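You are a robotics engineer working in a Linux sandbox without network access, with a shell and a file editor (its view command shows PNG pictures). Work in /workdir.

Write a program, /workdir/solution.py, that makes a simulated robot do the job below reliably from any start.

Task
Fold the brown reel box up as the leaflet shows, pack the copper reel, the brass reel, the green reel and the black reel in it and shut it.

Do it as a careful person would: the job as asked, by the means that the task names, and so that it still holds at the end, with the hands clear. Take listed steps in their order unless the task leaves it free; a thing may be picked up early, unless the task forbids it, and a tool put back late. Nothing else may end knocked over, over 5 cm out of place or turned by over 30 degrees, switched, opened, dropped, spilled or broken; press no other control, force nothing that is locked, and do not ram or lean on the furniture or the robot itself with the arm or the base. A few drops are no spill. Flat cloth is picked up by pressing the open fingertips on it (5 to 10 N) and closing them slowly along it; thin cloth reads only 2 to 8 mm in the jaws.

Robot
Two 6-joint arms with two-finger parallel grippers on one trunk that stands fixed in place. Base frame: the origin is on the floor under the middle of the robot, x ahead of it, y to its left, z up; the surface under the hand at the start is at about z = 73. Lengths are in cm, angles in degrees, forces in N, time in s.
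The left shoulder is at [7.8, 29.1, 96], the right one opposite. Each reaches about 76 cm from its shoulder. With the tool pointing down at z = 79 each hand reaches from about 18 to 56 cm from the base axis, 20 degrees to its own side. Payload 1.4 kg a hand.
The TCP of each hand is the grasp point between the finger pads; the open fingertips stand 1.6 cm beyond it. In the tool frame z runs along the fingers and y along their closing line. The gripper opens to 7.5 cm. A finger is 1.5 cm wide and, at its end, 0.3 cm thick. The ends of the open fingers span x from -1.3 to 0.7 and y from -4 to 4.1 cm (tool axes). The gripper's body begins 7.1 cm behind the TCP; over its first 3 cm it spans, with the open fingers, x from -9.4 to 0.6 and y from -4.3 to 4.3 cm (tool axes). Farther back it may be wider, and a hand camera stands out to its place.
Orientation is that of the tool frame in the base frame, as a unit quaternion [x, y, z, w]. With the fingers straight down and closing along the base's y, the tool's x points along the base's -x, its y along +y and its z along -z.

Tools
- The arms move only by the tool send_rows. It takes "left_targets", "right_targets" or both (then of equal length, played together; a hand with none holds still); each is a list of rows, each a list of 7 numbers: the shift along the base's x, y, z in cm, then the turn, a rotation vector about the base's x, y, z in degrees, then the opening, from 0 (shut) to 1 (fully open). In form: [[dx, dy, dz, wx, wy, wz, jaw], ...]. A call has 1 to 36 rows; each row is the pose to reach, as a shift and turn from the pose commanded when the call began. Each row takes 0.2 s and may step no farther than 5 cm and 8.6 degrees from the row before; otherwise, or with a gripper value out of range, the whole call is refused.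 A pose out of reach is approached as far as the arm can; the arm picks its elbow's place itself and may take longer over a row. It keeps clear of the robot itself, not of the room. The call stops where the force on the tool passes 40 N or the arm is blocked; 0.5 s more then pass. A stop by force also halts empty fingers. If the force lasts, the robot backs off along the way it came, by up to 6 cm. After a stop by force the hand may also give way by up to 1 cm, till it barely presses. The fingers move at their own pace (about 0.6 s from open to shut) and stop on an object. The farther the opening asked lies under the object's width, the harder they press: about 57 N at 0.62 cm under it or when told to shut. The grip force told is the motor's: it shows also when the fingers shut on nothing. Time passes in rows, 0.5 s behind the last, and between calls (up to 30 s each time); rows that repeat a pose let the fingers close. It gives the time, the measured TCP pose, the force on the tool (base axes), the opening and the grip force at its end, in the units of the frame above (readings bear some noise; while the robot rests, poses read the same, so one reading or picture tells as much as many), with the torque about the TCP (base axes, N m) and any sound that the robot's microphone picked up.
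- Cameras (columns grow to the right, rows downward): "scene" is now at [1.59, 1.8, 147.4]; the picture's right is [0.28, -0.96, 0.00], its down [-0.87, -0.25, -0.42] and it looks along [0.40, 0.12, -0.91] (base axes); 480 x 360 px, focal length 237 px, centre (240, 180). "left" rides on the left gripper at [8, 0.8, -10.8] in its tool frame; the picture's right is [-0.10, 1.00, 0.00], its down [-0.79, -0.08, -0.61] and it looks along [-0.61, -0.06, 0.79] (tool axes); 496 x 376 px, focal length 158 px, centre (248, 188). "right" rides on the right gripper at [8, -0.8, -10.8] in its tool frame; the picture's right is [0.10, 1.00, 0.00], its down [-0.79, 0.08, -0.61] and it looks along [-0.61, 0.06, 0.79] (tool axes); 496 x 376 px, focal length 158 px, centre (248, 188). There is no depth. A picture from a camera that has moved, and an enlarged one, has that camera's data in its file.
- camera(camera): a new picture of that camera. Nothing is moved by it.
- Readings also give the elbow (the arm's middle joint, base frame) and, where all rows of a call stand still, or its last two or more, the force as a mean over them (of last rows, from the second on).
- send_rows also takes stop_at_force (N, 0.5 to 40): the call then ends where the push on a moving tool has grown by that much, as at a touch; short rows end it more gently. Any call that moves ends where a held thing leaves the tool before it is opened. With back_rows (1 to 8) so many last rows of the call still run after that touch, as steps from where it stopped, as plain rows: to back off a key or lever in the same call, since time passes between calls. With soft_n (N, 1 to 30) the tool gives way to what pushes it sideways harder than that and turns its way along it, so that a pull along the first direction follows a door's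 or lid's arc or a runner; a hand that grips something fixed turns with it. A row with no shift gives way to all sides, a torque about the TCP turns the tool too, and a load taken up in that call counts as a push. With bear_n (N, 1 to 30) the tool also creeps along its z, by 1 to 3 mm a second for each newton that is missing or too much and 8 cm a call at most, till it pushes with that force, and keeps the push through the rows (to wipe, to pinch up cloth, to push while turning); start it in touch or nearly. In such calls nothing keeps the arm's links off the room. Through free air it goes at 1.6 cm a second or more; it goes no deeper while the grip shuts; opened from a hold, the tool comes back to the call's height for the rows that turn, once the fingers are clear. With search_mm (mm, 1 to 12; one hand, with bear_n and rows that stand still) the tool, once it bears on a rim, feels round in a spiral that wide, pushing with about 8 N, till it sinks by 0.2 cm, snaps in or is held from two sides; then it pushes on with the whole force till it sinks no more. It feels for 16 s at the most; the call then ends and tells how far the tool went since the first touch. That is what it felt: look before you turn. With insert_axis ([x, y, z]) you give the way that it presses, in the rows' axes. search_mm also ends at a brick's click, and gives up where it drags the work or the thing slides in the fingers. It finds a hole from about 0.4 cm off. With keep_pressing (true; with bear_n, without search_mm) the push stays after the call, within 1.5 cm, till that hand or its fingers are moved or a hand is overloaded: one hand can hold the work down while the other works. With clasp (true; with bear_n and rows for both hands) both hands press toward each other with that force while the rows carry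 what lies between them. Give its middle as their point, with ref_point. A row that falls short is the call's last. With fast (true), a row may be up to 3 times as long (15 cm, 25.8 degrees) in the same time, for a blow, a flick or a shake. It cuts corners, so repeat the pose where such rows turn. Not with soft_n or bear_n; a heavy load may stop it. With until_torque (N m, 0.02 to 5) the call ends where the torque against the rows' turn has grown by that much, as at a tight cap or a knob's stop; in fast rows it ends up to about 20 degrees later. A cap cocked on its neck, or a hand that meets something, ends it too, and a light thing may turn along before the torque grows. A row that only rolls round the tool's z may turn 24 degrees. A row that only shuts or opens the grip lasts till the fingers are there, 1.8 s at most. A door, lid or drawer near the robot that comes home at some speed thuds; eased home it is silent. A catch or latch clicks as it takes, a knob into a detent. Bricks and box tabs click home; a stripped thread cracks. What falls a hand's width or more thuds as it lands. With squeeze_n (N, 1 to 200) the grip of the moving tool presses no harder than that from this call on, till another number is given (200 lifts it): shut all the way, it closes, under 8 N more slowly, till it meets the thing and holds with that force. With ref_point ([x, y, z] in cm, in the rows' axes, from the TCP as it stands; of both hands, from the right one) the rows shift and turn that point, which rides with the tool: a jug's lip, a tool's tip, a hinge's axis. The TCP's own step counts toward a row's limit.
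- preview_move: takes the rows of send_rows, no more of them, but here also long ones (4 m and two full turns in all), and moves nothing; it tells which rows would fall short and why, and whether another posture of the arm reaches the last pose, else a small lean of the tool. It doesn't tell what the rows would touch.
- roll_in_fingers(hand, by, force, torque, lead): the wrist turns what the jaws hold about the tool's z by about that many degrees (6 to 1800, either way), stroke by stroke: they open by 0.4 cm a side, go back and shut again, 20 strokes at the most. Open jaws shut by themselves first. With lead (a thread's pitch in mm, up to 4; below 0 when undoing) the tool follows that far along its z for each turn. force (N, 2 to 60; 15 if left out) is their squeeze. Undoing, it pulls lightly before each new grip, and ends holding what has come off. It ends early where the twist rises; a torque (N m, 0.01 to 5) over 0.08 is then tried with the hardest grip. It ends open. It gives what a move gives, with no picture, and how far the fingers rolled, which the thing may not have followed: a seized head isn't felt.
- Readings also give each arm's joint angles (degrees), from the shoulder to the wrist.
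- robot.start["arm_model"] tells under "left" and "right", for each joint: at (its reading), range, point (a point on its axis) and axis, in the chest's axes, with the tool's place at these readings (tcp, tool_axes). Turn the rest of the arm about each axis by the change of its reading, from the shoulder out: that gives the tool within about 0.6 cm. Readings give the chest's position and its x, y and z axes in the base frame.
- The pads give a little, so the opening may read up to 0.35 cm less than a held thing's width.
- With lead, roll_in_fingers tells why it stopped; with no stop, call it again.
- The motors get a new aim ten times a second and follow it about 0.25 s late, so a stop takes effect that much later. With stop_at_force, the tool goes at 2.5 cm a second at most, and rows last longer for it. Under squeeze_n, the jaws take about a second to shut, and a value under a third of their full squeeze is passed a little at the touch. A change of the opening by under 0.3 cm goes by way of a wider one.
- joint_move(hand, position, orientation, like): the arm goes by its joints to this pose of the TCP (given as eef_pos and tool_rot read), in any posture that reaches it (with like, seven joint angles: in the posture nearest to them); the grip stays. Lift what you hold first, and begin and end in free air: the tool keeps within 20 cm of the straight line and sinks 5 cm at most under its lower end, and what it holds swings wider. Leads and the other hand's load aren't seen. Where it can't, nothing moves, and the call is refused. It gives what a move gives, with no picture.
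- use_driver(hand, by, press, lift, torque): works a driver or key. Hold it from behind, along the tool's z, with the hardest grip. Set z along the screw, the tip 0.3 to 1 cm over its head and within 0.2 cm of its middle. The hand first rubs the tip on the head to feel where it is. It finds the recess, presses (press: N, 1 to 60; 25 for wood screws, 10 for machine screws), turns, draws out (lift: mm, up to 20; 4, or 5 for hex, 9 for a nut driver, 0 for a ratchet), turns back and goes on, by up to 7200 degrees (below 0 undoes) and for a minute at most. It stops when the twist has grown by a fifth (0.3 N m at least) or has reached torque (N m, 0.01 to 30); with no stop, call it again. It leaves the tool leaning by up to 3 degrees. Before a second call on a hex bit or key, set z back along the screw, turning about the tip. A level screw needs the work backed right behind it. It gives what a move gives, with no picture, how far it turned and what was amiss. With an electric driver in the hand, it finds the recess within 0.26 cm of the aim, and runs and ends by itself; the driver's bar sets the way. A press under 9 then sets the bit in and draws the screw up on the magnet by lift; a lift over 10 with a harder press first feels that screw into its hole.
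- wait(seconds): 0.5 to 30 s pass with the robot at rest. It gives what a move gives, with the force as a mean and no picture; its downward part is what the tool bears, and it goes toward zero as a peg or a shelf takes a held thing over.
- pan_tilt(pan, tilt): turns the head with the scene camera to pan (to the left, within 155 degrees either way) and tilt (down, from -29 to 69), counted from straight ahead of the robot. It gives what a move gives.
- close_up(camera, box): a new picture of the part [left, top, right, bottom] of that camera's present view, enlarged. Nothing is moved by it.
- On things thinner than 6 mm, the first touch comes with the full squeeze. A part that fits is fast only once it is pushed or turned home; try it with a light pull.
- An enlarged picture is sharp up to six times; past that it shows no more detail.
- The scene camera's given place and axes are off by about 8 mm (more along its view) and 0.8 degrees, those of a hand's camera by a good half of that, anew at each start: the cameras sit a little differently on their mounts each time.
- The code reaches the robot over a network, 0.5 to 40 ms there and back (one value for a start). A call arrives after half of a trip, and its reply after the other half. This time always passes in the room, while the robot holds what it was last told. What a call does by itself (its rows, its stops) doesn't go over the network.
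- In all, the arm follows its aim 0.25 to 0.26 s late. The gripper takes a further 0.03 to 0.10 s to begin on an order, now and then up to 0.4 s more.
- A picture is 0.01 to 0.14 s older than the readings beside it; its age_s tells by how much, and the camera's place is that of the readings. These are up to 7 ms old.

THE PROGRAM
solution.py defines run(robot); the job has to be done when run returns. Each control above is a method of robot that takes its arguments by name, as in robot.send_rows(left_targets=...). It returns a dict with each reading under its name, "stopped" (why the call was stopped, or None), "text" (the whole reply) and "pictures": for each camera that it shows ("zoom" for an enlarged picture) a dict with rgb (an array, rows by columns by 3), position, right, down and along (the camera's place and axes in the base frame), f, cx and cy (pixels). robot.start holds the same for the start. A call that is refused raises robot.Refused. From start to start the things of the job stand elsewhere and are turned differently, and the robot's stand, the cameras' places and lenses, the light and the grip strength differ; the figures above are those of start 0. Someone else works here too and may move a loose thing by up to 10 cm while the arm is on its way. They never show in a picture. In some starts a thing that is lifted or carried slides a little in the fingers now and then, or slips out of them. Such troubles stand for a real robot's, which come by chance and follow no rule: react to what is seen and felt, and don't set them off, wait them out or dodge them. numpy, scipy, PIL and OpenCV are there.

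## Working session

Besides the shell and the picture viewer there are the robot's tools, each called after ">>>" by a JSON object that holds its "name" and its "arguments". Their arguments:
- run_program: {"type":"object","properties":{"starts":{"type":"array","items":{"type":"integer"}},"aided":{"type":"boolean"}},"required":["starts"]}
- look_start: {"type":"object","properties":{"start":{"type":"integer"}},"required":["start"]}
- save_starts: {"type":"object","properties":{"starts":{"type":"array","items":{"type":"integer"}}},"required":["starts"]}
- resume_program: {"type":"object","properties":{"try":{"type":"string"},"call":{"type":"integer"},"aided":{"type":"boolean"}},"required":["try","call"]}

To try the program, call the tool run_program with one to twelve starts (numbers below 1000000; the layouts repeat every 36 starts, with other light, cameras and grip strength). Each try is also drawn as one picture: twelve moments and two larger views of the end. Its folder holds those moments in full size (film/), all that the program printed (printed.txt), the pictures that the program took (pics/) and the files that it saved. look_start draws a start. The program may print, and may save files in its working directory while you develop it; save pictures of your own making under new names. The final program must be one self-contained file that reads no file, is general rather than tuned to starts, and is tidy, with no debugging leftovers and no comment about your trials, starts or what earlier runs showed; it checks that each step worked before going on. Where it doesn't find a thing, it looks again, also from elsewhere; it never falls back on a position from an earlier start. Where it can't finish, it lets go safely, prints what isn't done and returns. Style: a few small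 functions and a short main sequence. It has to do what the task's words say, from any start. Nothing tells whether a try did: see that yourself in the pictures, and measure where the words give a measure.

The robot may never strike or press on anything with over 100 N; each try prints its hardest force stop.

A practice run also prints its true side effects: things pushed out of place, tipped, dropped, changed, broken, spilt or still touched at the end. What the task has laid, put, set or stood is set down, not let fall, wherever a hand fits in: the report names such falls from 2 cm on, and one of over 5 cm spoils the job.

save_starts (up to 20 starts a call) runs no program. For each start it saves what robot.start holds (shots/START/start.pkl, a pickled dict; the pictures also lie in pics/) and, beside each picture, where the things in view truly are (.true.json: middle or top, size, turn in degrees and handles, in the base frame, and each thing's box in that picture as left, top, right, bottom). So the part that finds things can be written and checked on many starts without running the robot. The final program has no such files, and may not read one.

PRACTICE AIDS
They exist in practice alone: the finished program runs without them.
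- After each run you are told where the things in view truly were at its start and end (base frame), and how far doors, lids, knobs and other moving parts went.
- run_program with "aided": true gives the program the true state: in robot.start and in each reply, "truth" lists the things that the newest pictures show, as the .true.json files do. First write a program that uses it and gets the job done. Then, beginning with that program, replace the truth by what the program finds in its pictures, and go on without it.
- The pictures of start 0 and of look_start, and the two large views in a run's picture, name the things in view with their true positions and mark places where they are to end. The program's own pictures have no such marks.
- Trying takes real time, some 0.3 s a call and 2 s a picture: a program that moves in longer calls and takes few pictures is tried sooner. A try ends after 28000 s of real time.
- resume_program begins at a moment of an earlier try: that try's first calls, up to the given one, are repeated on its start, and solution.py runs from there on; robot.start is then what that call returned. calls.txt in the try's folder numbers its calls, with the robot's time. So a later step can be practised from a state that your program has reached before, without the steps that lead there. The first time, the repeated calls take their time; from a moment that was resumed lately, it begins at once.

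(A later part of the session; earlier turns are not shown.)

```bash
cd /workdir && ls && wc -l src/* && cat src/10_core.py
```

```text
dev
exp
loc
mc.py
pics
runs
shots
sim.py
solution.py
src
start0
tools
  368 src/10_core.py
   49 src/20_blank.py
  271 src/30_eyes.py
  150 src/40_place.py
  313 src/50_fold.py
   36 src/60_main.py
 1187 total
"""Folds the reel box from its flat blank, packs the four reels and shuts the lid.

Lengths are in cm, angles in degrees, forces in N. The box frame lies on the table under the middle
of the box's floor: u points to the lid, v to the left, z up. A hand is LEFT (+1) or RIGHT (-1).
"""
from contextlib import suppress
from functools import partial

import cv2
import numpy as np
from scipy.ndimage import map_coordinates
from scipy.spatial import ConvexHull
from scipy.spatial.transform import Rotation

LEFT, RIGHT = 1, -1
HANDS = {LEFT: "left", RIGHT: "right"}
TABLE = 73.0


class Missed(Exception):
    """A step did not work."""


def require(condition, trouble):
    if not condition:
        raise Missed(trouble)


# ---------------------------------------------------------------- geometry

def sin(angle):
    return np.sin(np.radians(angle))


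def cos(angle):
    return np.cos(np.radians(angle))


def turn(x=0.0, y=0.0, z=0.0):
    return cv2.Rodrigues(np.radians([x, y, z], dtype=float))[0]


def rotvec(matrix):
    return Rotation.from_matrix(matrix).as_rotvec(degrees=True)


def tool(yaw=0.0, ahead=0.0, left=0.0):
    """The tool pointing down, turned by yaw, its top leaning ahead and to the left."""
    return turn(-left, ahead) @ turn(z=yaw) @ np.diag([-1.0, 1.0, -1.0])


class Frame:
    """A place and a turn in the robot's base frame."""

    def __init__(self, origin, axes=np.eye(3)):
        self.origin, self.axes = np.array(origin, float), axes

    def __matmul__(self, inner):
        return Frame(self.point(inner.origin), self.axes @ inner.axes)

    def inverse(self):
        return Frame(self.local([0, 0, 0]), self.axes.T)

    def point(self, local):
        return self.origin + np.asarray(local, float) @ self.axes.T

    def local(self, point):
        return (np.asarray(point, float) - self.origin) @ self.axes

    def hinged(self, pivot, rotation):
        return Frame(self.point(pivot - rotation @ pivot), self.axes @ rotation)

    def key(self, tip, axes=tool(), gap=0.0, finger=0, push=(0, 0, 0), pace=4.5):
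        """A waypoint for the tip of one finger (+1 or -1 along the tool's y, 0 for between both).

        push is the force that it exerts there, pace the way per row that leads there.
        """
        axes = self.axes @ axes
        top = -axes[:, 2]
        lean = top[:2] * np.degrees(np.arccos(min(top[2], 1.0))) / max(np.hypot(*top[:2]), 1e-9)
        closing = turn(lean[1], -lean[0]) @ axes[:, 1]
        yaw = np.degrees(np.arctan2(-closing[0], closing[1]))
        return np.r_[self.point(tip), yaw, lean, gap, finger, self.axes @ push, pace]


def on_table(x, y, angle=0.0):
    return Frame([x, y, TABLE], turn(z=angle))


def heading(frame):
    return np.degrees(np.arctan2(frame.axes[1, 0], frame.axes[0, 0]))


def distance(shapes, points):
    """How far points, flat or in space, lie outside of all the convex shapes; below 0 inside one."""
    faces = (ConvexHull(np.asarray(shape)[:, :points.shape[-1]]).equations for shape in shapes)
    return np.min([(points @ face[:, :-1].T + face[:, -1]).max(-1) for face in faces], axis=0)


def block(xs, ys, zs):
    return [(x, y, z) for x in xs for y in ys for z in zs]


WORLD = on_table(0, 0)
TIP, TURN, GAP, FINGER, PUSH, PACE = slice(0, 3), slice(3, 6), 6, 7, slice(8, 11), 11


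# ---------------------------------------------------------------- the arms

JOINTS = [0, 1, 3, 4, 5, 6]
STIFFNESS = np.array([80, 80, 80, 10, 10, 10.0])              # N m per radian
FRICTION_LAG = np.radians([0.36, 0.8, 0.56, 0.4, 0.72, 0.4])
SAG = np.radians([0, 0.4, 2.9, 7, 4, 0])                      # per metre of the hand's lever
LEAST_ELBOW_BEND = np.radians(25)
HAND_CENTRE = np.array([-4.0, 0.0, -11.0])
FINGER_SHAPE = np.array(block((-0.8, 0.5), (0, 0.2), [1.6]) + block((-9.4, 0.5), (0, 2.8), [-5.5]))
HAND_PARTS = [block((-9.4, 0.7), (-6.5, 6.5), (-5.5, -9)), block((-8.5, -0.5), (-4, 4), (-9, -24)),
              block((7, 10), (-2, 2), (-9.8, -12.8)) + [(-1, 0, -11)]]
PLATE = np.array(block((-15, 15.7), (-50, 50), (TABLE, 86.8)))  # the robot's own mounting plate


class Arm:
    """One soft arm: its kinematics, and the command that brings it to a waypoint."""

    def __init__(self, name, start):
        model, chest = start["arm_model"][name], np.array(start["chest position"])
        self.name = name
        self.zero = np.radians(model["at"])[JOINTS]
        self.limits, self.offsets = np.radians(model["range"])[JOINTS].T, np.zeros(6)
        self.limits[0, 2] = LEAST_ELBOW_BEND
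        self.points = np.array(model["point"])[JOINTS] + chest
        self.axes = np.array(model["axis"])[JOINTS]
        self.tcp = Frame(model["tcp"] + chest, turn(*rotvec(np.array(model["tool_axes"]).T)))
        self.home = self.solve(Frame([42, self.points[0, 1], 80], tool()), self.joints(start))
        self.calibrate(np.zeros(6), np.zeros(3))
        self.restart(start, start[name + "_gripper_width"])

    def joints(self, reading):
        return np.radians(reading[self.name + "_joint angles"])[JOINTS]

    def restart(self, reading, gap):
        """Takes the measured pose as the commanded one."""
        self.command = Frame(reading[self.name + "_eef_pos"],
                             Rotation.from_quat(reading[self.name + "_tool_rot"]).as_matrix())
        self.q, self.drag = self.joints(reading), np.zeros(6)
        true = self.true_pose(self.q)
        self.key = Frame(true.point([-0.15, 0, 1.6])).key([0, 0, 0], true.axes, gap)

    def chain(self, q):
        """The tool's frame, and the axis and place of each joint."""
        link, axes, points = Frame([0, 0, 0]), [], []
        for axis, point, angle in zip(self.axes, self.points, np.degrees(q - self.zero)):
            axes.append(link.axes @ axis)
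            points.append(link.point(point))
            link = link.hinged(point, turn(*axis * angle))
        return link @ self.tcp, axes, points

    def forward(self, q):
        """The tool's frame and its Jacobian (metres)."""
        pose, axes, points = self.chain(q)
        return pose, np.vstack([np.cross(axes, pose.origin - points).T / 100, np.transpose(axes)])

    def solve(self, goal, q):
        """The joint angles for a pose. Where a joint is at its end, the tool's turn gives way and its place is kept."""
        low, high = self.limits + self.offsets + [[0.04], [-0.04]]
        for _ in range(30):
            pose, jacobian = self.forward(q)
            miss = np.r_[(goal.origin - pose.origin) / 100, np.radians(rotvec(goal.axes @ pose.axes.T)) / 30]
            jacobian[3:] /= 30
            for _ in range(3):
                step = np.linalg.solve(jacobian.T @ jacobian + 1e-6 * np.eye(6), jacobian.T @ miss)
                jacobian[:, (q <= low) & (step < 0) | (q >= high) & (step > 0)] = 0
            if abs(step).max() < 3e-4:
                break
            q = np.clip(q + step * min(1, 0.4 / abs(step).max()), low, high)
        return q

    def error(self, q):
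        """How far the joints truly stand from their readings."""
        pose, jacobian = self.forward(q)
        weight = np.r_[0, 0, -1, np.cross(pose.axes @ HAND_CENTRE, [0, 0, -1]) / 100]
        return self.offsets + SAG * (jacobian.T @ weight)

    def calibrate(self, offsets, shift):
        """Sets the joints' offsets; in front of the shoulder the tool lies only by the shift from its reading."""
        self.offsets = np.radians(offsets)
        self.shift = shift + self.chain(self.home)[0].origin - self.chain(self.home + self.error(self.home))[0].origin

    def true_pose(self, q):
        return Frame(self.shift) @ self.chain(q + self.error(q))[0]

    def solids(self, reading):
        """Convex shapes round the fingers, the hand and the forearm."""
        q, gap = self.joints(reading), reading[self.name + "_gripper_width"]
        pose, points = self.true_pose(q), self.chain(q)[2] + self.shift
        fingers, cube = [(FINGER_SHAPE + [0, gap / 2, 0]) * [1, side, 1] for side in (1, -1)], block(*[(-4.5, 4.5)] * 3)
        return [*map(pose.point, fingers + HAND_PARTS), *(np.r_[points[n] + cube, points[n + 1] + cube] for n in (2, 3))]

    def aim(self, key):
        """The command under which the fingertip reaches the waypoint and pushes as asked, leaning clear of the plate."""
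        axes = tool(*key[TURN])
        for _ in range(6):
            lever = axes @ [-0.15, key[FINGER] * key[GAP] / 2, 1.6]
            q = self.solve(Frame(key[TIP] - lever - self.shift, axes), self.q)
            drag = np.clip(self.drag + (q - self.q) / np.radians(0.4), -1, 1)
            torque = self.forward(q)[1].T @ np.r_[key[PUSH], np.cross(lever, key[PUSH]) / 100]
            lead = torque / STIFFNESS + FRICTION_LAG * drag - self.error(q)
            command = self.chain(np.clip(q + lead, self.limits[0] + 0.02, self.limits[1] - 0.02))[0]
            clearance = distance([PLATE], command.point(np.vstack(HAND_PARTS))).min()
            if clearance > 0.5:
                break
            axes = turn(y=4 * (0.6 - clearance)) @ axes
        self.q, self.drag = q, drag
        return command

    def reaches(self, pose):
        q = self.solve(pose, self.solve(blend(self.chain(self.home)[0], pose, 0.5), self.home))
        spare = min(*(q - self.limits[0]), *(self.limits[1] - q))
        return np.linalg.norm(self.chain(q)[0].origin - pose.origin) < 0.1 and spare > 0.12

    def rows(self, steps):
        """The commanded poses and openings as rows for the robot."""
        begin, self.command = self.command, steps[-1][0]
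        return [np.r_[pose.origin - begin.origin, rotvec(pose.axes @ begin.axes.T), np.clip(gap / 7.5, 0, 1)].tolist()
                for pose, gap in steps]


def rows_between(a, b):
    """How many rows the way from one waypoint to the next takes."""
    way = np.linalg.norm(b[TIP] - a[TIP]) + abs(b[FINGER] * b[GAP] - a[FINGER] * a[GAP]) / 4
    swing = np.linalg.norm(rotvec(tool(*b[TURN]) @ tool(*a[TURN]).T))
    load = np.linalg.norm(b[PUSH] - a[PUSH])
    return int(np.ceil(max(way / b[PACE], max(swing, abs(b[3] - a[3])) / min(7.5, 4 * b[PACE]), load / 6, 1) - 1e-6))


def pieces(a, b):
    """Into how many rows a step of the command has to be cut."""
    return int(max(np.linalg.norm(b.origin - a.origin) / 4.9, np.linalg.norm(rotvec(b.axes @ a.axes.T)) / 8.5)) + 1


def blend(a, b, share):
    return Frame(a.origin + (b.origin - a.origin) * share, turn(*rotvec(b.axes @ a.axes.T) * share) @ a.axes)


def parked(hand, aside=30):
    return WORLD.key([29, aside * hand, 18], gap=7.5)


class Hands:
    """Moves both arms through waypoints."""

    def __init__(self, robot):
        self.robot, self.reading = robot, robot.start
        self.arms = {hand: Arm(name, robot.start) for hand, name in HANDS.items()}
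        self.adrift, self.clicks = set(), 0

    def note(self, reading):
        self.reading = reading
        self.clicks += sum(line.count("click") for line in reading["text"].splitlines() if line.startswith("heard"))

    def grips(self, hand):
        return self.reading[HANDS[hand] + "_finger_force"] > 3

    def width(self, hand):
        return self.reading[HANDS[hand] + "_gripper_width"]

    def holds(self, hand, thickness):
        return thickness * 0.8 - 0.15 < self.width(hand) < thickness + 0.3

    def tip(self, hand):
        """Where the fingertip of the hand's last waypoint has got to."""
        arm = self.arms[hand]
        return arm.true_pose(arm.joints(self.reading)).point([-0.15, arm.key[FINGER] * self.width(hand) / 2, 1.6])

    def commands(self, paths):
        """Row by row, the commanded pose and opening of each hand."""
        arms = {hand: self.arms[hand] for hand in paths}
        last = {hand: arm.command for hand, arm in arms.items()}
        for index in range(max(map(len, paths.values()))):
            goals = {hand: path[min(index, len(path) - 1)] for hand, path in paths.items()}
            count = max(rows_between(arms[hand].key, goals[hand]) for hand in arms)
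            for share in np.arange(1, count + 1) / count:
                keys = {hand: arm.key + (goals[hand] - arm.key) * share for hand, arm in arms.items()}
                aims = {hand: arm.aim(keys[hand]) for hand, arm in arms.items()}
                cuts = max(pieces(last[hand], aims[hand]) for hand in arms)
                for cut in range(1, cuts + 1):
                    yield {hand: (blend(last[hand], aims[hand], cut / cuts), keys[hand][GAP]) for hand in arms}
                last = aims
            for hand, arm in arms.items():
                arm.key = goals[hand]

    def move_both(self, paths, **options):
        """Plays the waypoints of one or both hands together."""
        steps = list(self.commands(paths))
        for first in range(0, len(steps), 36):
            part = steps[first:first + 36]
            targets = {HANDS[hand] + "_targets": self.arms[hand].rows([step[hand] for step in part]) for hand in paths}
            try:
                self.note(self.robot.send_rows(**targets, **options))
                trouble = self.reading["stopped"] or self.shortfall(paths)
            except self.robot.Refused as refusal:
                trouble = str(refusal)
            if trouble:
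                for hand in HANDS:
                    self.settle(hand)
                raise Missed(trouble)
            for hand in self.adrift & set(paths):
                self.anchor(hand)

    def shortfall(self, moved):
        """The trouble, if a hand has been kept far from its goal."""
        for hand in moved:
            if HANDS[hand] + " hand out of reach" in self.reading["text"]:
                self.adrift.add(hand)
                off_command = np.linalg.norm(self.arms[hand].command.origin - self.reading[HANDS[hand] + "_eef_pos"])
                if min(off_command, np.linalg.norm(self.tip(hand) - self.arms[hand].key[TIP])) > 2.5:
                    return f"the {HANDS[hand]} hand does not get there"

    def move(self, hand, *path, **options):
        return self.move_both({hand: path}, **options)

    def anchor(self, hand):
        """Sets the commanded pose anew, as stops and releases shift it unseen; if that is refused, after the next move."""
        arm = self.arms[hand]
        self.adrift.add(hand)
        with suppress(self.robot.Refused):
            self.note(self.robot.joint_move(
                hand=arm.name, position=arm.command.origin.tolist(), like=self.reading[arm.name + "_joint angles"],
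                orientation=Rotation.from_matrix(arm.command.axes).as_quat().tolist()))
            self.adrift.remove(hand)

    def settle(self, hand):
        """Lets the hand rest where it has got to."""
        arm = self.arms[hand]
        arm.restart(self.reading, 0 if self.grips(hand) else self.width(hand))
        self.anchor(hand)

    def wait(self, seconds):
        self.note(self.robot.wait(seconds=seconds))

    def eased(self, hand, gap=None, back=0.0, rise=0.0):
        """The hand's last waypoint without its push, drawn back along the fingers and raised."""
        key = self.arms[hand].key.copy()
        key[TIP] += np.array([0, 0, rise]) - back * tool(*key[TURN])[:, 2]
        key[PUSH], key[PACE] = 0, 3
        key[GAP] = key[GAP] if gap is None else gap
        return key

    def let_go(self, hand, gap, back):
        """Opens the jaws and draws the hand back along its fingers."""
        self.move(hand, self.eased(hand), *[self.eased(hand, gap)] * 2, self.eased(hand, gap, back), squeeze_n=200)
        self.anchor(hand)

    def withdraw(self, aside=30, which=HANDS):
        """The hands let go, back out and go to their sides."""
        paths = {}
        for hand in which:
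            if self.arms[hand].key[GAP] < self.width(hand) - 0.08 and self.grips(hand):
                self.let_go(hand, self.width(hand) + 2, 6)
            way = np.clip(TABLE + 17 - self.arms[hand].key[2], 0, 9) / 2
            paths[hand] = [self.eased(hand), self.eased(hand, back=way), self.eased(hand, back=way, rise=way), parked(hand, aside)]
        self.move_both(paths, squeeze_n=200)

    def retreat(self):
        """Withdraws one hand after the other, even if the way out is stopped at first."""
        for hand in [*HANDS] * 2:
            with suppress(Missed):
                self.withdraw(which=[hand])
```

```bash
cd /workdir && cat src/50_fold.py && cat src/60_main.py
```

```text
# ---------------------------------------------------------------- the sides and their ears

def pin(box, hand, u, v, force):
    """Waypoints that set the shut fingertips on the card and hold it down."""
    at = partial(box.key, axes=tool(0, 0, 25 * hand))
    return [at([u, v * hand, 8]), at([u, v * hand, 1.3]), at([u, v * hand, CARD], push=(0, 0, -3), pace=0.35),
            at([u, v * hand, CARD], push=(0, -hand * force / 7, -force))]


def start_side(hands, box, hand):
    """Lifts a side off the table: one fingertip stands on the floor, the other pad takes the edge up."""
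    def standing(height, lean, gap, force, pace=1):
        return box.key([-1, 11.3 * hand, height], tool(0, 0, lean * hand), gap, 0, (0, 0, -force), pace)

    def rocking(lean, gap, force):
        inner_tip = box @ Frame([-1, 8.35 * hand, CARD], turn(x=-lean * hand))
        return inner_tip.key([0, hand * (3 + lean / 60), 0], gap=gap, push=[0, 0, -force] @ inner_tip.axes, pace=1)

    hands.move_both({-hand: [hands.eased(-hand), parked(-hand)], hand: [
        standing(8, 3, 7.4, 0, 4.5), standing(1.2, 3, 7.4, 0, 4.5), standing(0.15, 3.5, 7.4, 3, 0.35), standing(0.15, 3.5, 7.4, 18)]})
    hands.move(hand, standing(0.15, 3.5, 6.9, 18), standing(0.15, 3.2, 6.4, 19), standing(0.15, 2.6, 6, 20),
               *[standing(0.15, 2, 0, 20)] * 3, squeeze_n=20)
    hands.move(hand, rocking(-3, 0, 20), rocking(-12, 0, 20), rocking(-24, 0, 19))
    pinched = hands.width(hand) > 4.5
    hands.move(hand, rocking(-14, 0, 2))
    hands.move(hand, rocking(-12, 7, 0), rocking(-10, 7, 0), standing(4, 0, 7.4, 0, 3), squeeze_n=200)
    hands.anchor(hand)
    require(pinched, "the edge has slipped off the finger")


def raise_side(hands, box, hand):
    """Slips the shut fingers under the lifted side and folds it well past upright."""
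    def at(out, height, inward=0.0, up=0.0, pace=1.2):
        return box.key([-1, (SIDE + out) * hand, height], tool(0, -5, 12 * hand), push=(0, -inward * hand, up), pace=pace)

    def arc(angle, force, radius=3.9):
        return at(radius * cos(angle) + 0.5 * sin(angle), 0.15 + radius * sin(angle), force * sin(angle), force * cos(angle))

    hands.move_both({hand: [at(6.5, 4, pace=4), at(6.5, 1.2, pace=4), at(6.5, 0.25)], -hand: pin(box, -hand, -2.5, 3.5, 14)})
    hands.move(hand, at(5.2, 0.25, 3), at(4.9, 0.6, 7), at(4.2, 1.8, 6, 2), arc(60, 4), arc(90, 4), arc(115, 4),
               arc(140, 5), arc(150, 10, 4.3))
    hands.wait(5)
    hands.move(hand, arc(140, 3), arc(100, 0), at(3, 5, pace=3))


def fold_side(hands, eyes, hand):
    side, box = ("side", hand), place_box(hands, eyes)
    if eyes.folds[side] < 20:
        start_side(hands, box, hand)
        box = eyes.locate({side: 8})
    raise_side(hands, box, hand)
    hands.withdraw()
    eyes.locate(*[{side: angle, ("ear", hand, -1): -angle / 8, ("ear", hand, 1): -angle / 8} for angle in (82, 50, 5)])
    require(eyes.folds[side] > 76, "the side does not stand")


def roll_ear(hands, box, hand, end):
    """Grips the ear at the front (-1) or back (+1) end of a side and rolls it well past square."""
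    most, dwell = (153, 5) if end > 0 else (142, 1.5)

    def at(angle, gap, height=2.8):
        bearing = -hand * (angle if end > 0 else 180 - angle)
        axes = turn(z=np.clip(bearing, -most, most)) @ tool(0, -31 * (end < 0))
        side = box @ Frame([EAR * end, SIDE * hand, 0.15], turn(x=-2 * hand))
        return side.key([3.4 * cos(bearing), 3.4 * sin(bearing), height], axes, gap, pace=3)

    hands.move(hand, at(-10, 4.2, 7), at(-10, 4.2), at(5 - 5 * end, 2), *[at(15 - 15 * end, 0)] * 2)
    hands.move(hand, *[at(angle, 0) for angle in np.linspace(45, most, 5)])
    require(hands.holds(hand, CARD), "the ear is not in the jaws")
    hands.wait(dwell)
    hands.move(hand, at(most - 5, 1), at(130, 1.6), at(108, 2.5, 4), at(95, 3, 7))


def fold_ears(hands, eyes, hand):
    if eyes.folds["side", hand] < 76 and eyes.folds["ear", hand, -1] < 60:
        fold_side(hands, eyes, hand)
    hands.move(-hand, *pin(place_box(hands, eyes, 1), -hand, 13, 7.5, 9))
    for end in (-1, 1):
        if eyes.folds["ear", hand, end] < 60:
            roll_ear(hands, eyes.locate(), hand, end)
            eyes.folds["ear", hand, end] = 82
    hands.withdraw()


# ---------------------------------------------------------------- the front wall

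def on_side(box, tip=0, gap=0, height=2.4, down=0, back=0, lean=8):
    """The left hand's grip on the left side of the tray, which is tipped back by so much."""
    side = panel_frame(box, ("side", LEFT), {"floor": tip, ("side", LEFT): -lean})
    return side.key([3.2, SIDE, height], tool(0, -22), gap, push=(-back, 0, -down) @ side.axes, pace=3)


def at_front(box, u, height, ahead=0.0, up=0.0, gap=0.0, lean=-10, tip=0, pace=1.5):
    """The tip of the right hand's farther finger at the front wall."""
    floor = panel_frame(box, "floor", {"floor": tip})
    return floor.key([u, -2.5, height], turn(y=-tip) @ tool(90, lean, -28), gap, -1, (ahead, 0, up), pace)


def on_front(box, hand, height=1.5, gap=0.0, down=0.0):
    """A hand's grip on the finished front wall."""
    return box.key([-6.3, 2.5 * hand, height], tool(-90 * hand, 0, 28 * hand), gap, push=(0, 0, -down))


def tip_tray(hands, box):
    """The left hand grips the left side and tips the tray back, so that the front comes off the table."""
    hands.move_both({LEFT: [on_side(box, 0, 4, 8), on_side(box, 0, 4), *[on_side(box)] * 3],
                     RIGHT: [box.key([-9, -20, 16], tool(90, 0, -20))]})
    require(hands.holds(LEFT, CARD), "the side is not in the jaws")
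    hands.move(LEFT, *[on_side(box, tip, down=3) for tip in (10, 25, 45)])


def lift_front(hands, box):
    """The right hand gets behind the front wall and keeps it up while the tray comes down again."""
    def behind(angle, tip):
        return at_front(box, FRONT - 8.8 * cos(angle) - 0.5, 0.15 + 8.8 * sin(angle), 2.5 * sin(angle), 2.5 * cos(angle), tip=tip)

    hands.move(RIGHT, box.key([-12.5, -12, 20], tool(90, -10, -20)), at_front(box, -13, 20, pace=4), at_front(box, -12.5, 15, pace=3))
    hands.move_both({LEFT: [*[on_side(box, tip, down=5, back=2) for tip in (45, 45, 30, 15, 0)],
                            on_side(box, -1.5, down=11, back=1.5, lean=0)],
                     RIGHT: [behind(15, 45), behind(35, 45), behind(55, 30), behind(70, 15), behind(82, 0)]})


def roll_front(hands, box):
    """The right hand strokes the inner wall over the ears and down, its nearer finger staying outside."""
    at = partial(at_front, box)
    hands.move(RIGHT, at(-5.8, 8, 6, -1.5), at(-4.6, 7.3, 6, -4, 5.5), at(-3.8, 5.5, 4, -9, 6.3), at(-3.8, 4, 1, -11, 5.8, -3),
               at(-4.5, 2.2, 0, -9, 4.5, 0), at(-5.3, 1.7, 0, -7, 2.5, 0), *[at(-6.3, 1.5, 0, -3, 0, 0)] * 3)
    hands.move(LEFT, on_side(box, lean=0))
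    hands.let_go(LEFT, 2.5, 6)


def lock_front(hands, eyes):
    """One hand keeps the double wall together while the other presses on its top, till both tabs have clicked home."""
    def at(height, down=0.0, pace=4.5):
        return box.key([-6.2, -6.5 * hand, height], tool(25 * hand, 10, -25 * hand), push=(0, 0, -down), pace=pace)

    for hand in (RIGHT, RIGHT, LEFT, LEFT):
        hold_front(hands, eyes, hand, 34)
        hands.move(hand, *[hands.eased(hand)] * 3, squeeze_n=10)
        box = eyes.locate()
        hands.move(-hand, at(9), at(6.6), at(5.5, 3, 0.4), at(5.4, 15))
        if hands.clicks < 2:
            hands.move(-hand, at(5.4, 27))
        hands.move(hand, *[hands.eased(hand)] * 2, squeeze_n=200)
        hands.move(-hand, at(5.5), at(9))
        if hands.clicks >= 2:
            return
    raise Missed("the tabs have not clicked")


def fold_front(hands, eyes):
    tip_tray(hands, place_box(hands, eyes, 1))
    box = eyes.box
    eyes.locate(*[{"floor": tip, "back": tip} for tip in (42, 20, 0)])
    tip = eyes.folds["floor"]
    eyes.box, eyes.folds["floor"], eyes.folds["back"] = box, 0, 12
    require(tip > 33, "the tray has not tipped")
    lift_front(hands, box)
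    eyes.locate(*[{"front": angle, "inner": angle / 6, ("side", LEFT): 89} for angle in (77, 30, 0)])
    require(eyes.folds["front"] > 60, "the front wall has not come up")
    roll_front(hands, eyes.box)
    eyes.folds.update({name: 90 for name in PANELS if name in ("front", "top", "inner") or name[0] in ("side", "ear")})
    require(hands.holds(RIGHT, DOUBLE_WALL), "the inner wall is not down")


# ---------------------------------------------------------------- the back wall and the lid's panels

def hold_front(hands, eyes, hand, x):
    """The hand takes the front wall, unless it holds it, and slides the box to that distance from the robot."""
    if not hands.holds(hand, DOUBLE_WALL):
        hands.withdraw()
        at = partial(on_front, eyes.locate(), hand)
        hands.move(hand, at(9, 5), at(gap=5), at(gap=2), at(), at())
    hands.move(hand, on_front(on_table(x, np.clip(eyes.box.origin[1], -4.5, 4)), hand, down=2))
    require(hands.holds(hand, DOUBLE_WALL), "the front wall is not in the jaws")
    return eyes.locate()


def raise_back(hands, eyes, hand, edge, most):
    """The shut fingers get under the lid's edge and lift it round till the back wall has taken its crease."""
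    def at(angle, v, force=0.0, pace=2.0):
        tip = box.local(panel_frame(box, "lid", {"back": min(angle, 90), "lid": max(angle - 90, 0)}).point([19.5, v * hand, -0.4]))
        push = force * np.array([-sin(angle), -hand * max(cos(angle), 0) / 2, cos(angle)])
        return box.key(tip, tool(0, 0, 54 * hand), push=push, pace=pace)

    box, v = hold_front(hands, eyes, -hand, 31), edge - 2.5
    hands.move(hand, at(40, edge + 4, pace=4), at(7, edge + 2, pace=4), at(7, v),
               *[at(angle, v, 3) for angle in np.linspace(20, most, 6)])
    hands.wait(2)
    hands.move(hand, at(90, v, pace=3), at(52, v, pace=3), at(52, edge + 3, pace=3))
    eyes.folds["lid"] = (most - 94) / 2
    eyes.locate({"back": 42}, {"back": 10})
    require(eyes.folds["back"] > 28, "the back wall has not come up")


def at_crease(box, hand, name, folds):
    """Gives waypoints on the flap or a wing, by how far the lid is still raised and the panel folded."""
    hinge, outward, slant = ([FLAP, 4 * hand, 0.15], 0, 42) if name == "flap" else ([18.4, WING * hand, 0.15], 90, 30)

    def at(raised, fold, gap, roll=None, radius=3.0, finger=0, force=0.0, down=0.0, pace=3.0):
        lid = panel_frame(box, "lid", {part: folds[part] * raised for part in ("back", "lid")})
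        axes = turn(y=90 - (fold if roll is None else roll)) @ tool(-90 * hand, 0, slant * hand)
        push = (-force * sin(fold), 0, force * cos(fold) - down)
        crease = lid @ Frame(hinge, turn(z=outward * hand))
        return crease.key([radius * cos(fold), 0, radius * sin(fold)], axes, gap, finger * hand, push, pace)

    return at


def grip_panel(hands, hand, at):
    hands.move(hand, at(1, 22, 6, 42, 7, pace=4.5), at(1, -15, 6, 38), at(1, 5, 2.5, 38), *[at(1, 38, 0)] * 2)


def fold_flap(hands, eyes):
    """Rolls the flap only just past square: its spring has to hold the lid shut."""
    raise_back(hands, eyes, LEFT, 13, 128)
    at = at_crease(eyes.box, LEFT, "flap", eyes.folds)
    grip_panel(hands, LEFT, at)
    require(hands.holds(LEFT, CARD), "the flap is not in the jaws")
    hands.move(LEFT, at(0.6, 70, 0), at(0.25, 90, 0, down=1), at(0, 103, 0, down=2), at(0.15, 85, 0), at(0.3, 70, 3, 80),
               at(0.3, 75, 5, 85, 10, pace=4))
    eyes.folds.update(back=16, lid=3, flap=50)


def fold_wing(hands, eyes, hand):
    """Grips a wing, lays the lid on the table, rolls the wing over and presses it flat."""
    def pressing(fold, gap, roll, force):
        return at(0, fold, gap, roll, 3.1, 1, force)

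    at = at_crease(hold_front(hands, eyes, -hand, 31), hand, "wing", eyes.folds)
    grip_panel(hands, hand, at)
    hands.move(hand, at(0.6, 70, 0), at(0.25, 100, 0, down=1), at(0, 122, 0, down=2))
    hands.move(hand, pressing(130, 1, 114, 7), pressing(155, 2.5, 105, 8), pressing(168, 3, 96, 12))
    hands.wait(1)
    hands.move(hand, pressing(155, 4, 95, 3), pressing(115, 6, 95, 1), at(0, 110, 6, 100, 14, 1, pace=4), parked(hand))
    eyes.locate(*[{("wing", hand): angle} for angle in (90, 55, 10)])
    require(eyes.folds["wing", hand] > 80, "the wing does not stand")


def stand_lid(hands, eyes):
    """Raises the back wall again and moves the box to where the reels can be put in."""
    raise_back(hands, eyes, RIGHT, 8.8, 104)
    hands.move(RIGHT, parked(RIGHT))
    hold_front(hands, eyes, LEFT, 36)
    hands.withdraw()


# ---------------------------------------------------------------- shutting the lid

def turn_box(hands, box, goal):
    """The left hand takes the front wall and slides the box round to the goal."""
    def at(place, height=2.9, gap=0.0, down=0.0):
        return place.key([-6.3, 1, height], tool(-90), gap, push=(0, 0, -down))

    hands.move(LEFT, at(box, 9, 5), at(box, gap=4), at(box, gap=2), *[at(box)] * 2)
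    require(hands.holds(LEFT, DOUBLE_WALL), "the front wall is not in the jaws")
    hands.move(LEFT, *[at(blend(box, goal, share), down=2) for share in np.linspace(0, 1, 5)], at(goal))
    hands.let_go(LEFT, 3.5, 6)


def from_behind(box, u, height, ahead=0.0, down=0.0, pace=2.0):
    """Both tips of the open left hand, which leans back over the lid."""
    return box.key([u, 0, height], tool(180, 48), 7.4, push=(-ahead, 0, -down), pace=pace)


def before_front(box, u, height, ahead=0.0, down=0.0, gap=0.0, lean=45, pace=3.0):
    """The tip of the right hand's inner finger at the front of the box."""
    return box.key([u, 0, height], tool(-90, -lean), gap, 1, (ahead, 0, -down), pace)


def lower_lid(hands, box):
    """The right hand stands against the front wall; the left one brings the lid over."""
    at = partial(from_behind, box)
    hands.move(LEFT, box.key([2, 0, 19], tool(-120, 10), 7.4), box.key([20, 0, 20], tool(180, 35), 7.4))
    hands.move_both({RIGHT: [before_front(box, -8.5, 9), before_front(box, -8.5, 3.5), before_front(box, -6.9, 3.5)],
                     LEFT: [at(23, 17, pace=4), at(22, 11, pace=4)]})
    hands.move(LEFT, at(15.5, 13.2, 1.5), at(8, 14.5, 2), at(3.3, 12, 2.5, 1.2, 1.5), at(1.7, 9, 1.5, 3.2, 1.2))


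def tuck_flap(hands, box):
    """One right fingertip takes over the lid, the other one folds the flap behind the front wall; the left hand backs the box."""
    def at(u, *way, **how):
        return before_front(box, u + deeper, *way, **how)

    deeper = 0.0
    hands.move(RIGHT, at(-11, 4.5), at(-10, 14.5, lean=35), at(-2, 14.5, gap=5, lean=10), at(-2, 10.6, 0, 2, 5, 5, pace=1))
    hands.move(LEFT, *[from_behind(box, *spot, pace=3) for spot in ((3, 9.3), (8.7, 7), (8.7, 3.8), (7.5, 3.8))])
    hands.move_both({RIGHT: [at(-1.9, 10.8, 4, 2.5, 3.5, 38, pace=1)], LEFT: [from_behind(box, 7.5, 3.8, 1.5)]})
    for span in (9.3, 8.8, 8.3):
        deeper += box.local(hands.tip(LEFT))[0] - box.local(hands.tip(RIGHT))[0] - span
        hands.move(RIGHT, at(-1.9, 10.8, 4, 2.5, 3.5, 38, pace=0.5), at(-2.5, 8.2, 4.5, 3, 3.5, 39, pace=0.5))
        if box.local(hands.tip(RIGHT))[2] < 8.8:
            break
        hands.move(RIGHT, at(-1.9, 10.8, 4, 2.5, 3.5, 38, pace=1))
    deeper /= 2
    hands.move_both({RIGHT: [at(-3.3, 7.1, 0, 4, 4.2, 15, pace=1.5), at(-3.4, 5.2, 0, 8, 4.7, 2, pace=1)],
                     LEFT: [from_behind(box, 7.5, 3.8)]})
    hands.wait(6)


def shut_lid(hands, eyes):
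    """Turns the box's hinge to the left, so that each hand has an end of it, and shuts the lid."""
    goal = on_table(36, -2, 98)
    turn_box(hands, eyes.locate(), goal)
    eyes.box = goal
    lower_lid(hands, eyes.locate())
    tuck_flap(hands, eyes.box)
    hands.withdraw()
    hands.wait(2)
    eyes.locate({"back": 90, "lid": 90, "flap": 90}, {"back": 85, "lid": 55, "flap": 60}, {})
    require(eyes.folds["back"] + eyes.folds["lid"] > 172, "the lid stands open")


# ---------------------------------------------------------------- the job

STEPS = [("find the blank", measure),
         *[(f"fold the {name} side up", partial(fold_side, hand=hand)) for hand, name in HANDS.items()],
         *[(f"fold the {name} ears in", partial(fold_ears, hand=hand)) for hand, name in HANDS.items()],
         ("fold the front wall over the ears", fold_front),
         ("lock the front wall's tabs", lock_front),
         ("raise the back wall and fold the flap", fold_flap),
         *[(f"fold the {name} wing", partial(fold_wing, hand=hand)) for hand, name in HANDS.items()],
         ("stand the lid up", stand_lid),
         *[(f"pack the {name} reel", partial(pack_reel, name=name)) for name in PLACES],
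         ("shut the lid", shut_lid)]


def attempt(hands, eyes, what, step):
    """Tries a step a few times; after each miss both hands let go. Tells whether it worked."""
    for _ in range(5):
        try:
            step(hands, eyes)
            return True
        except Missed as trouble:
            print(f"Could not {what}: {trouble}.")
            hands.retreat()
    return False


def run(robot):
    hands = Hands(robot)
    eyes = Eyes(hands)
    for index, (what, step) in enumerate(STEPS):
        if not attempt(hands, eyes, what, step):
            print("Not done:", "; ".join(what for what, _ in STEPS[index:]))
            return
    print("The box is folded, packed and shut.")
```

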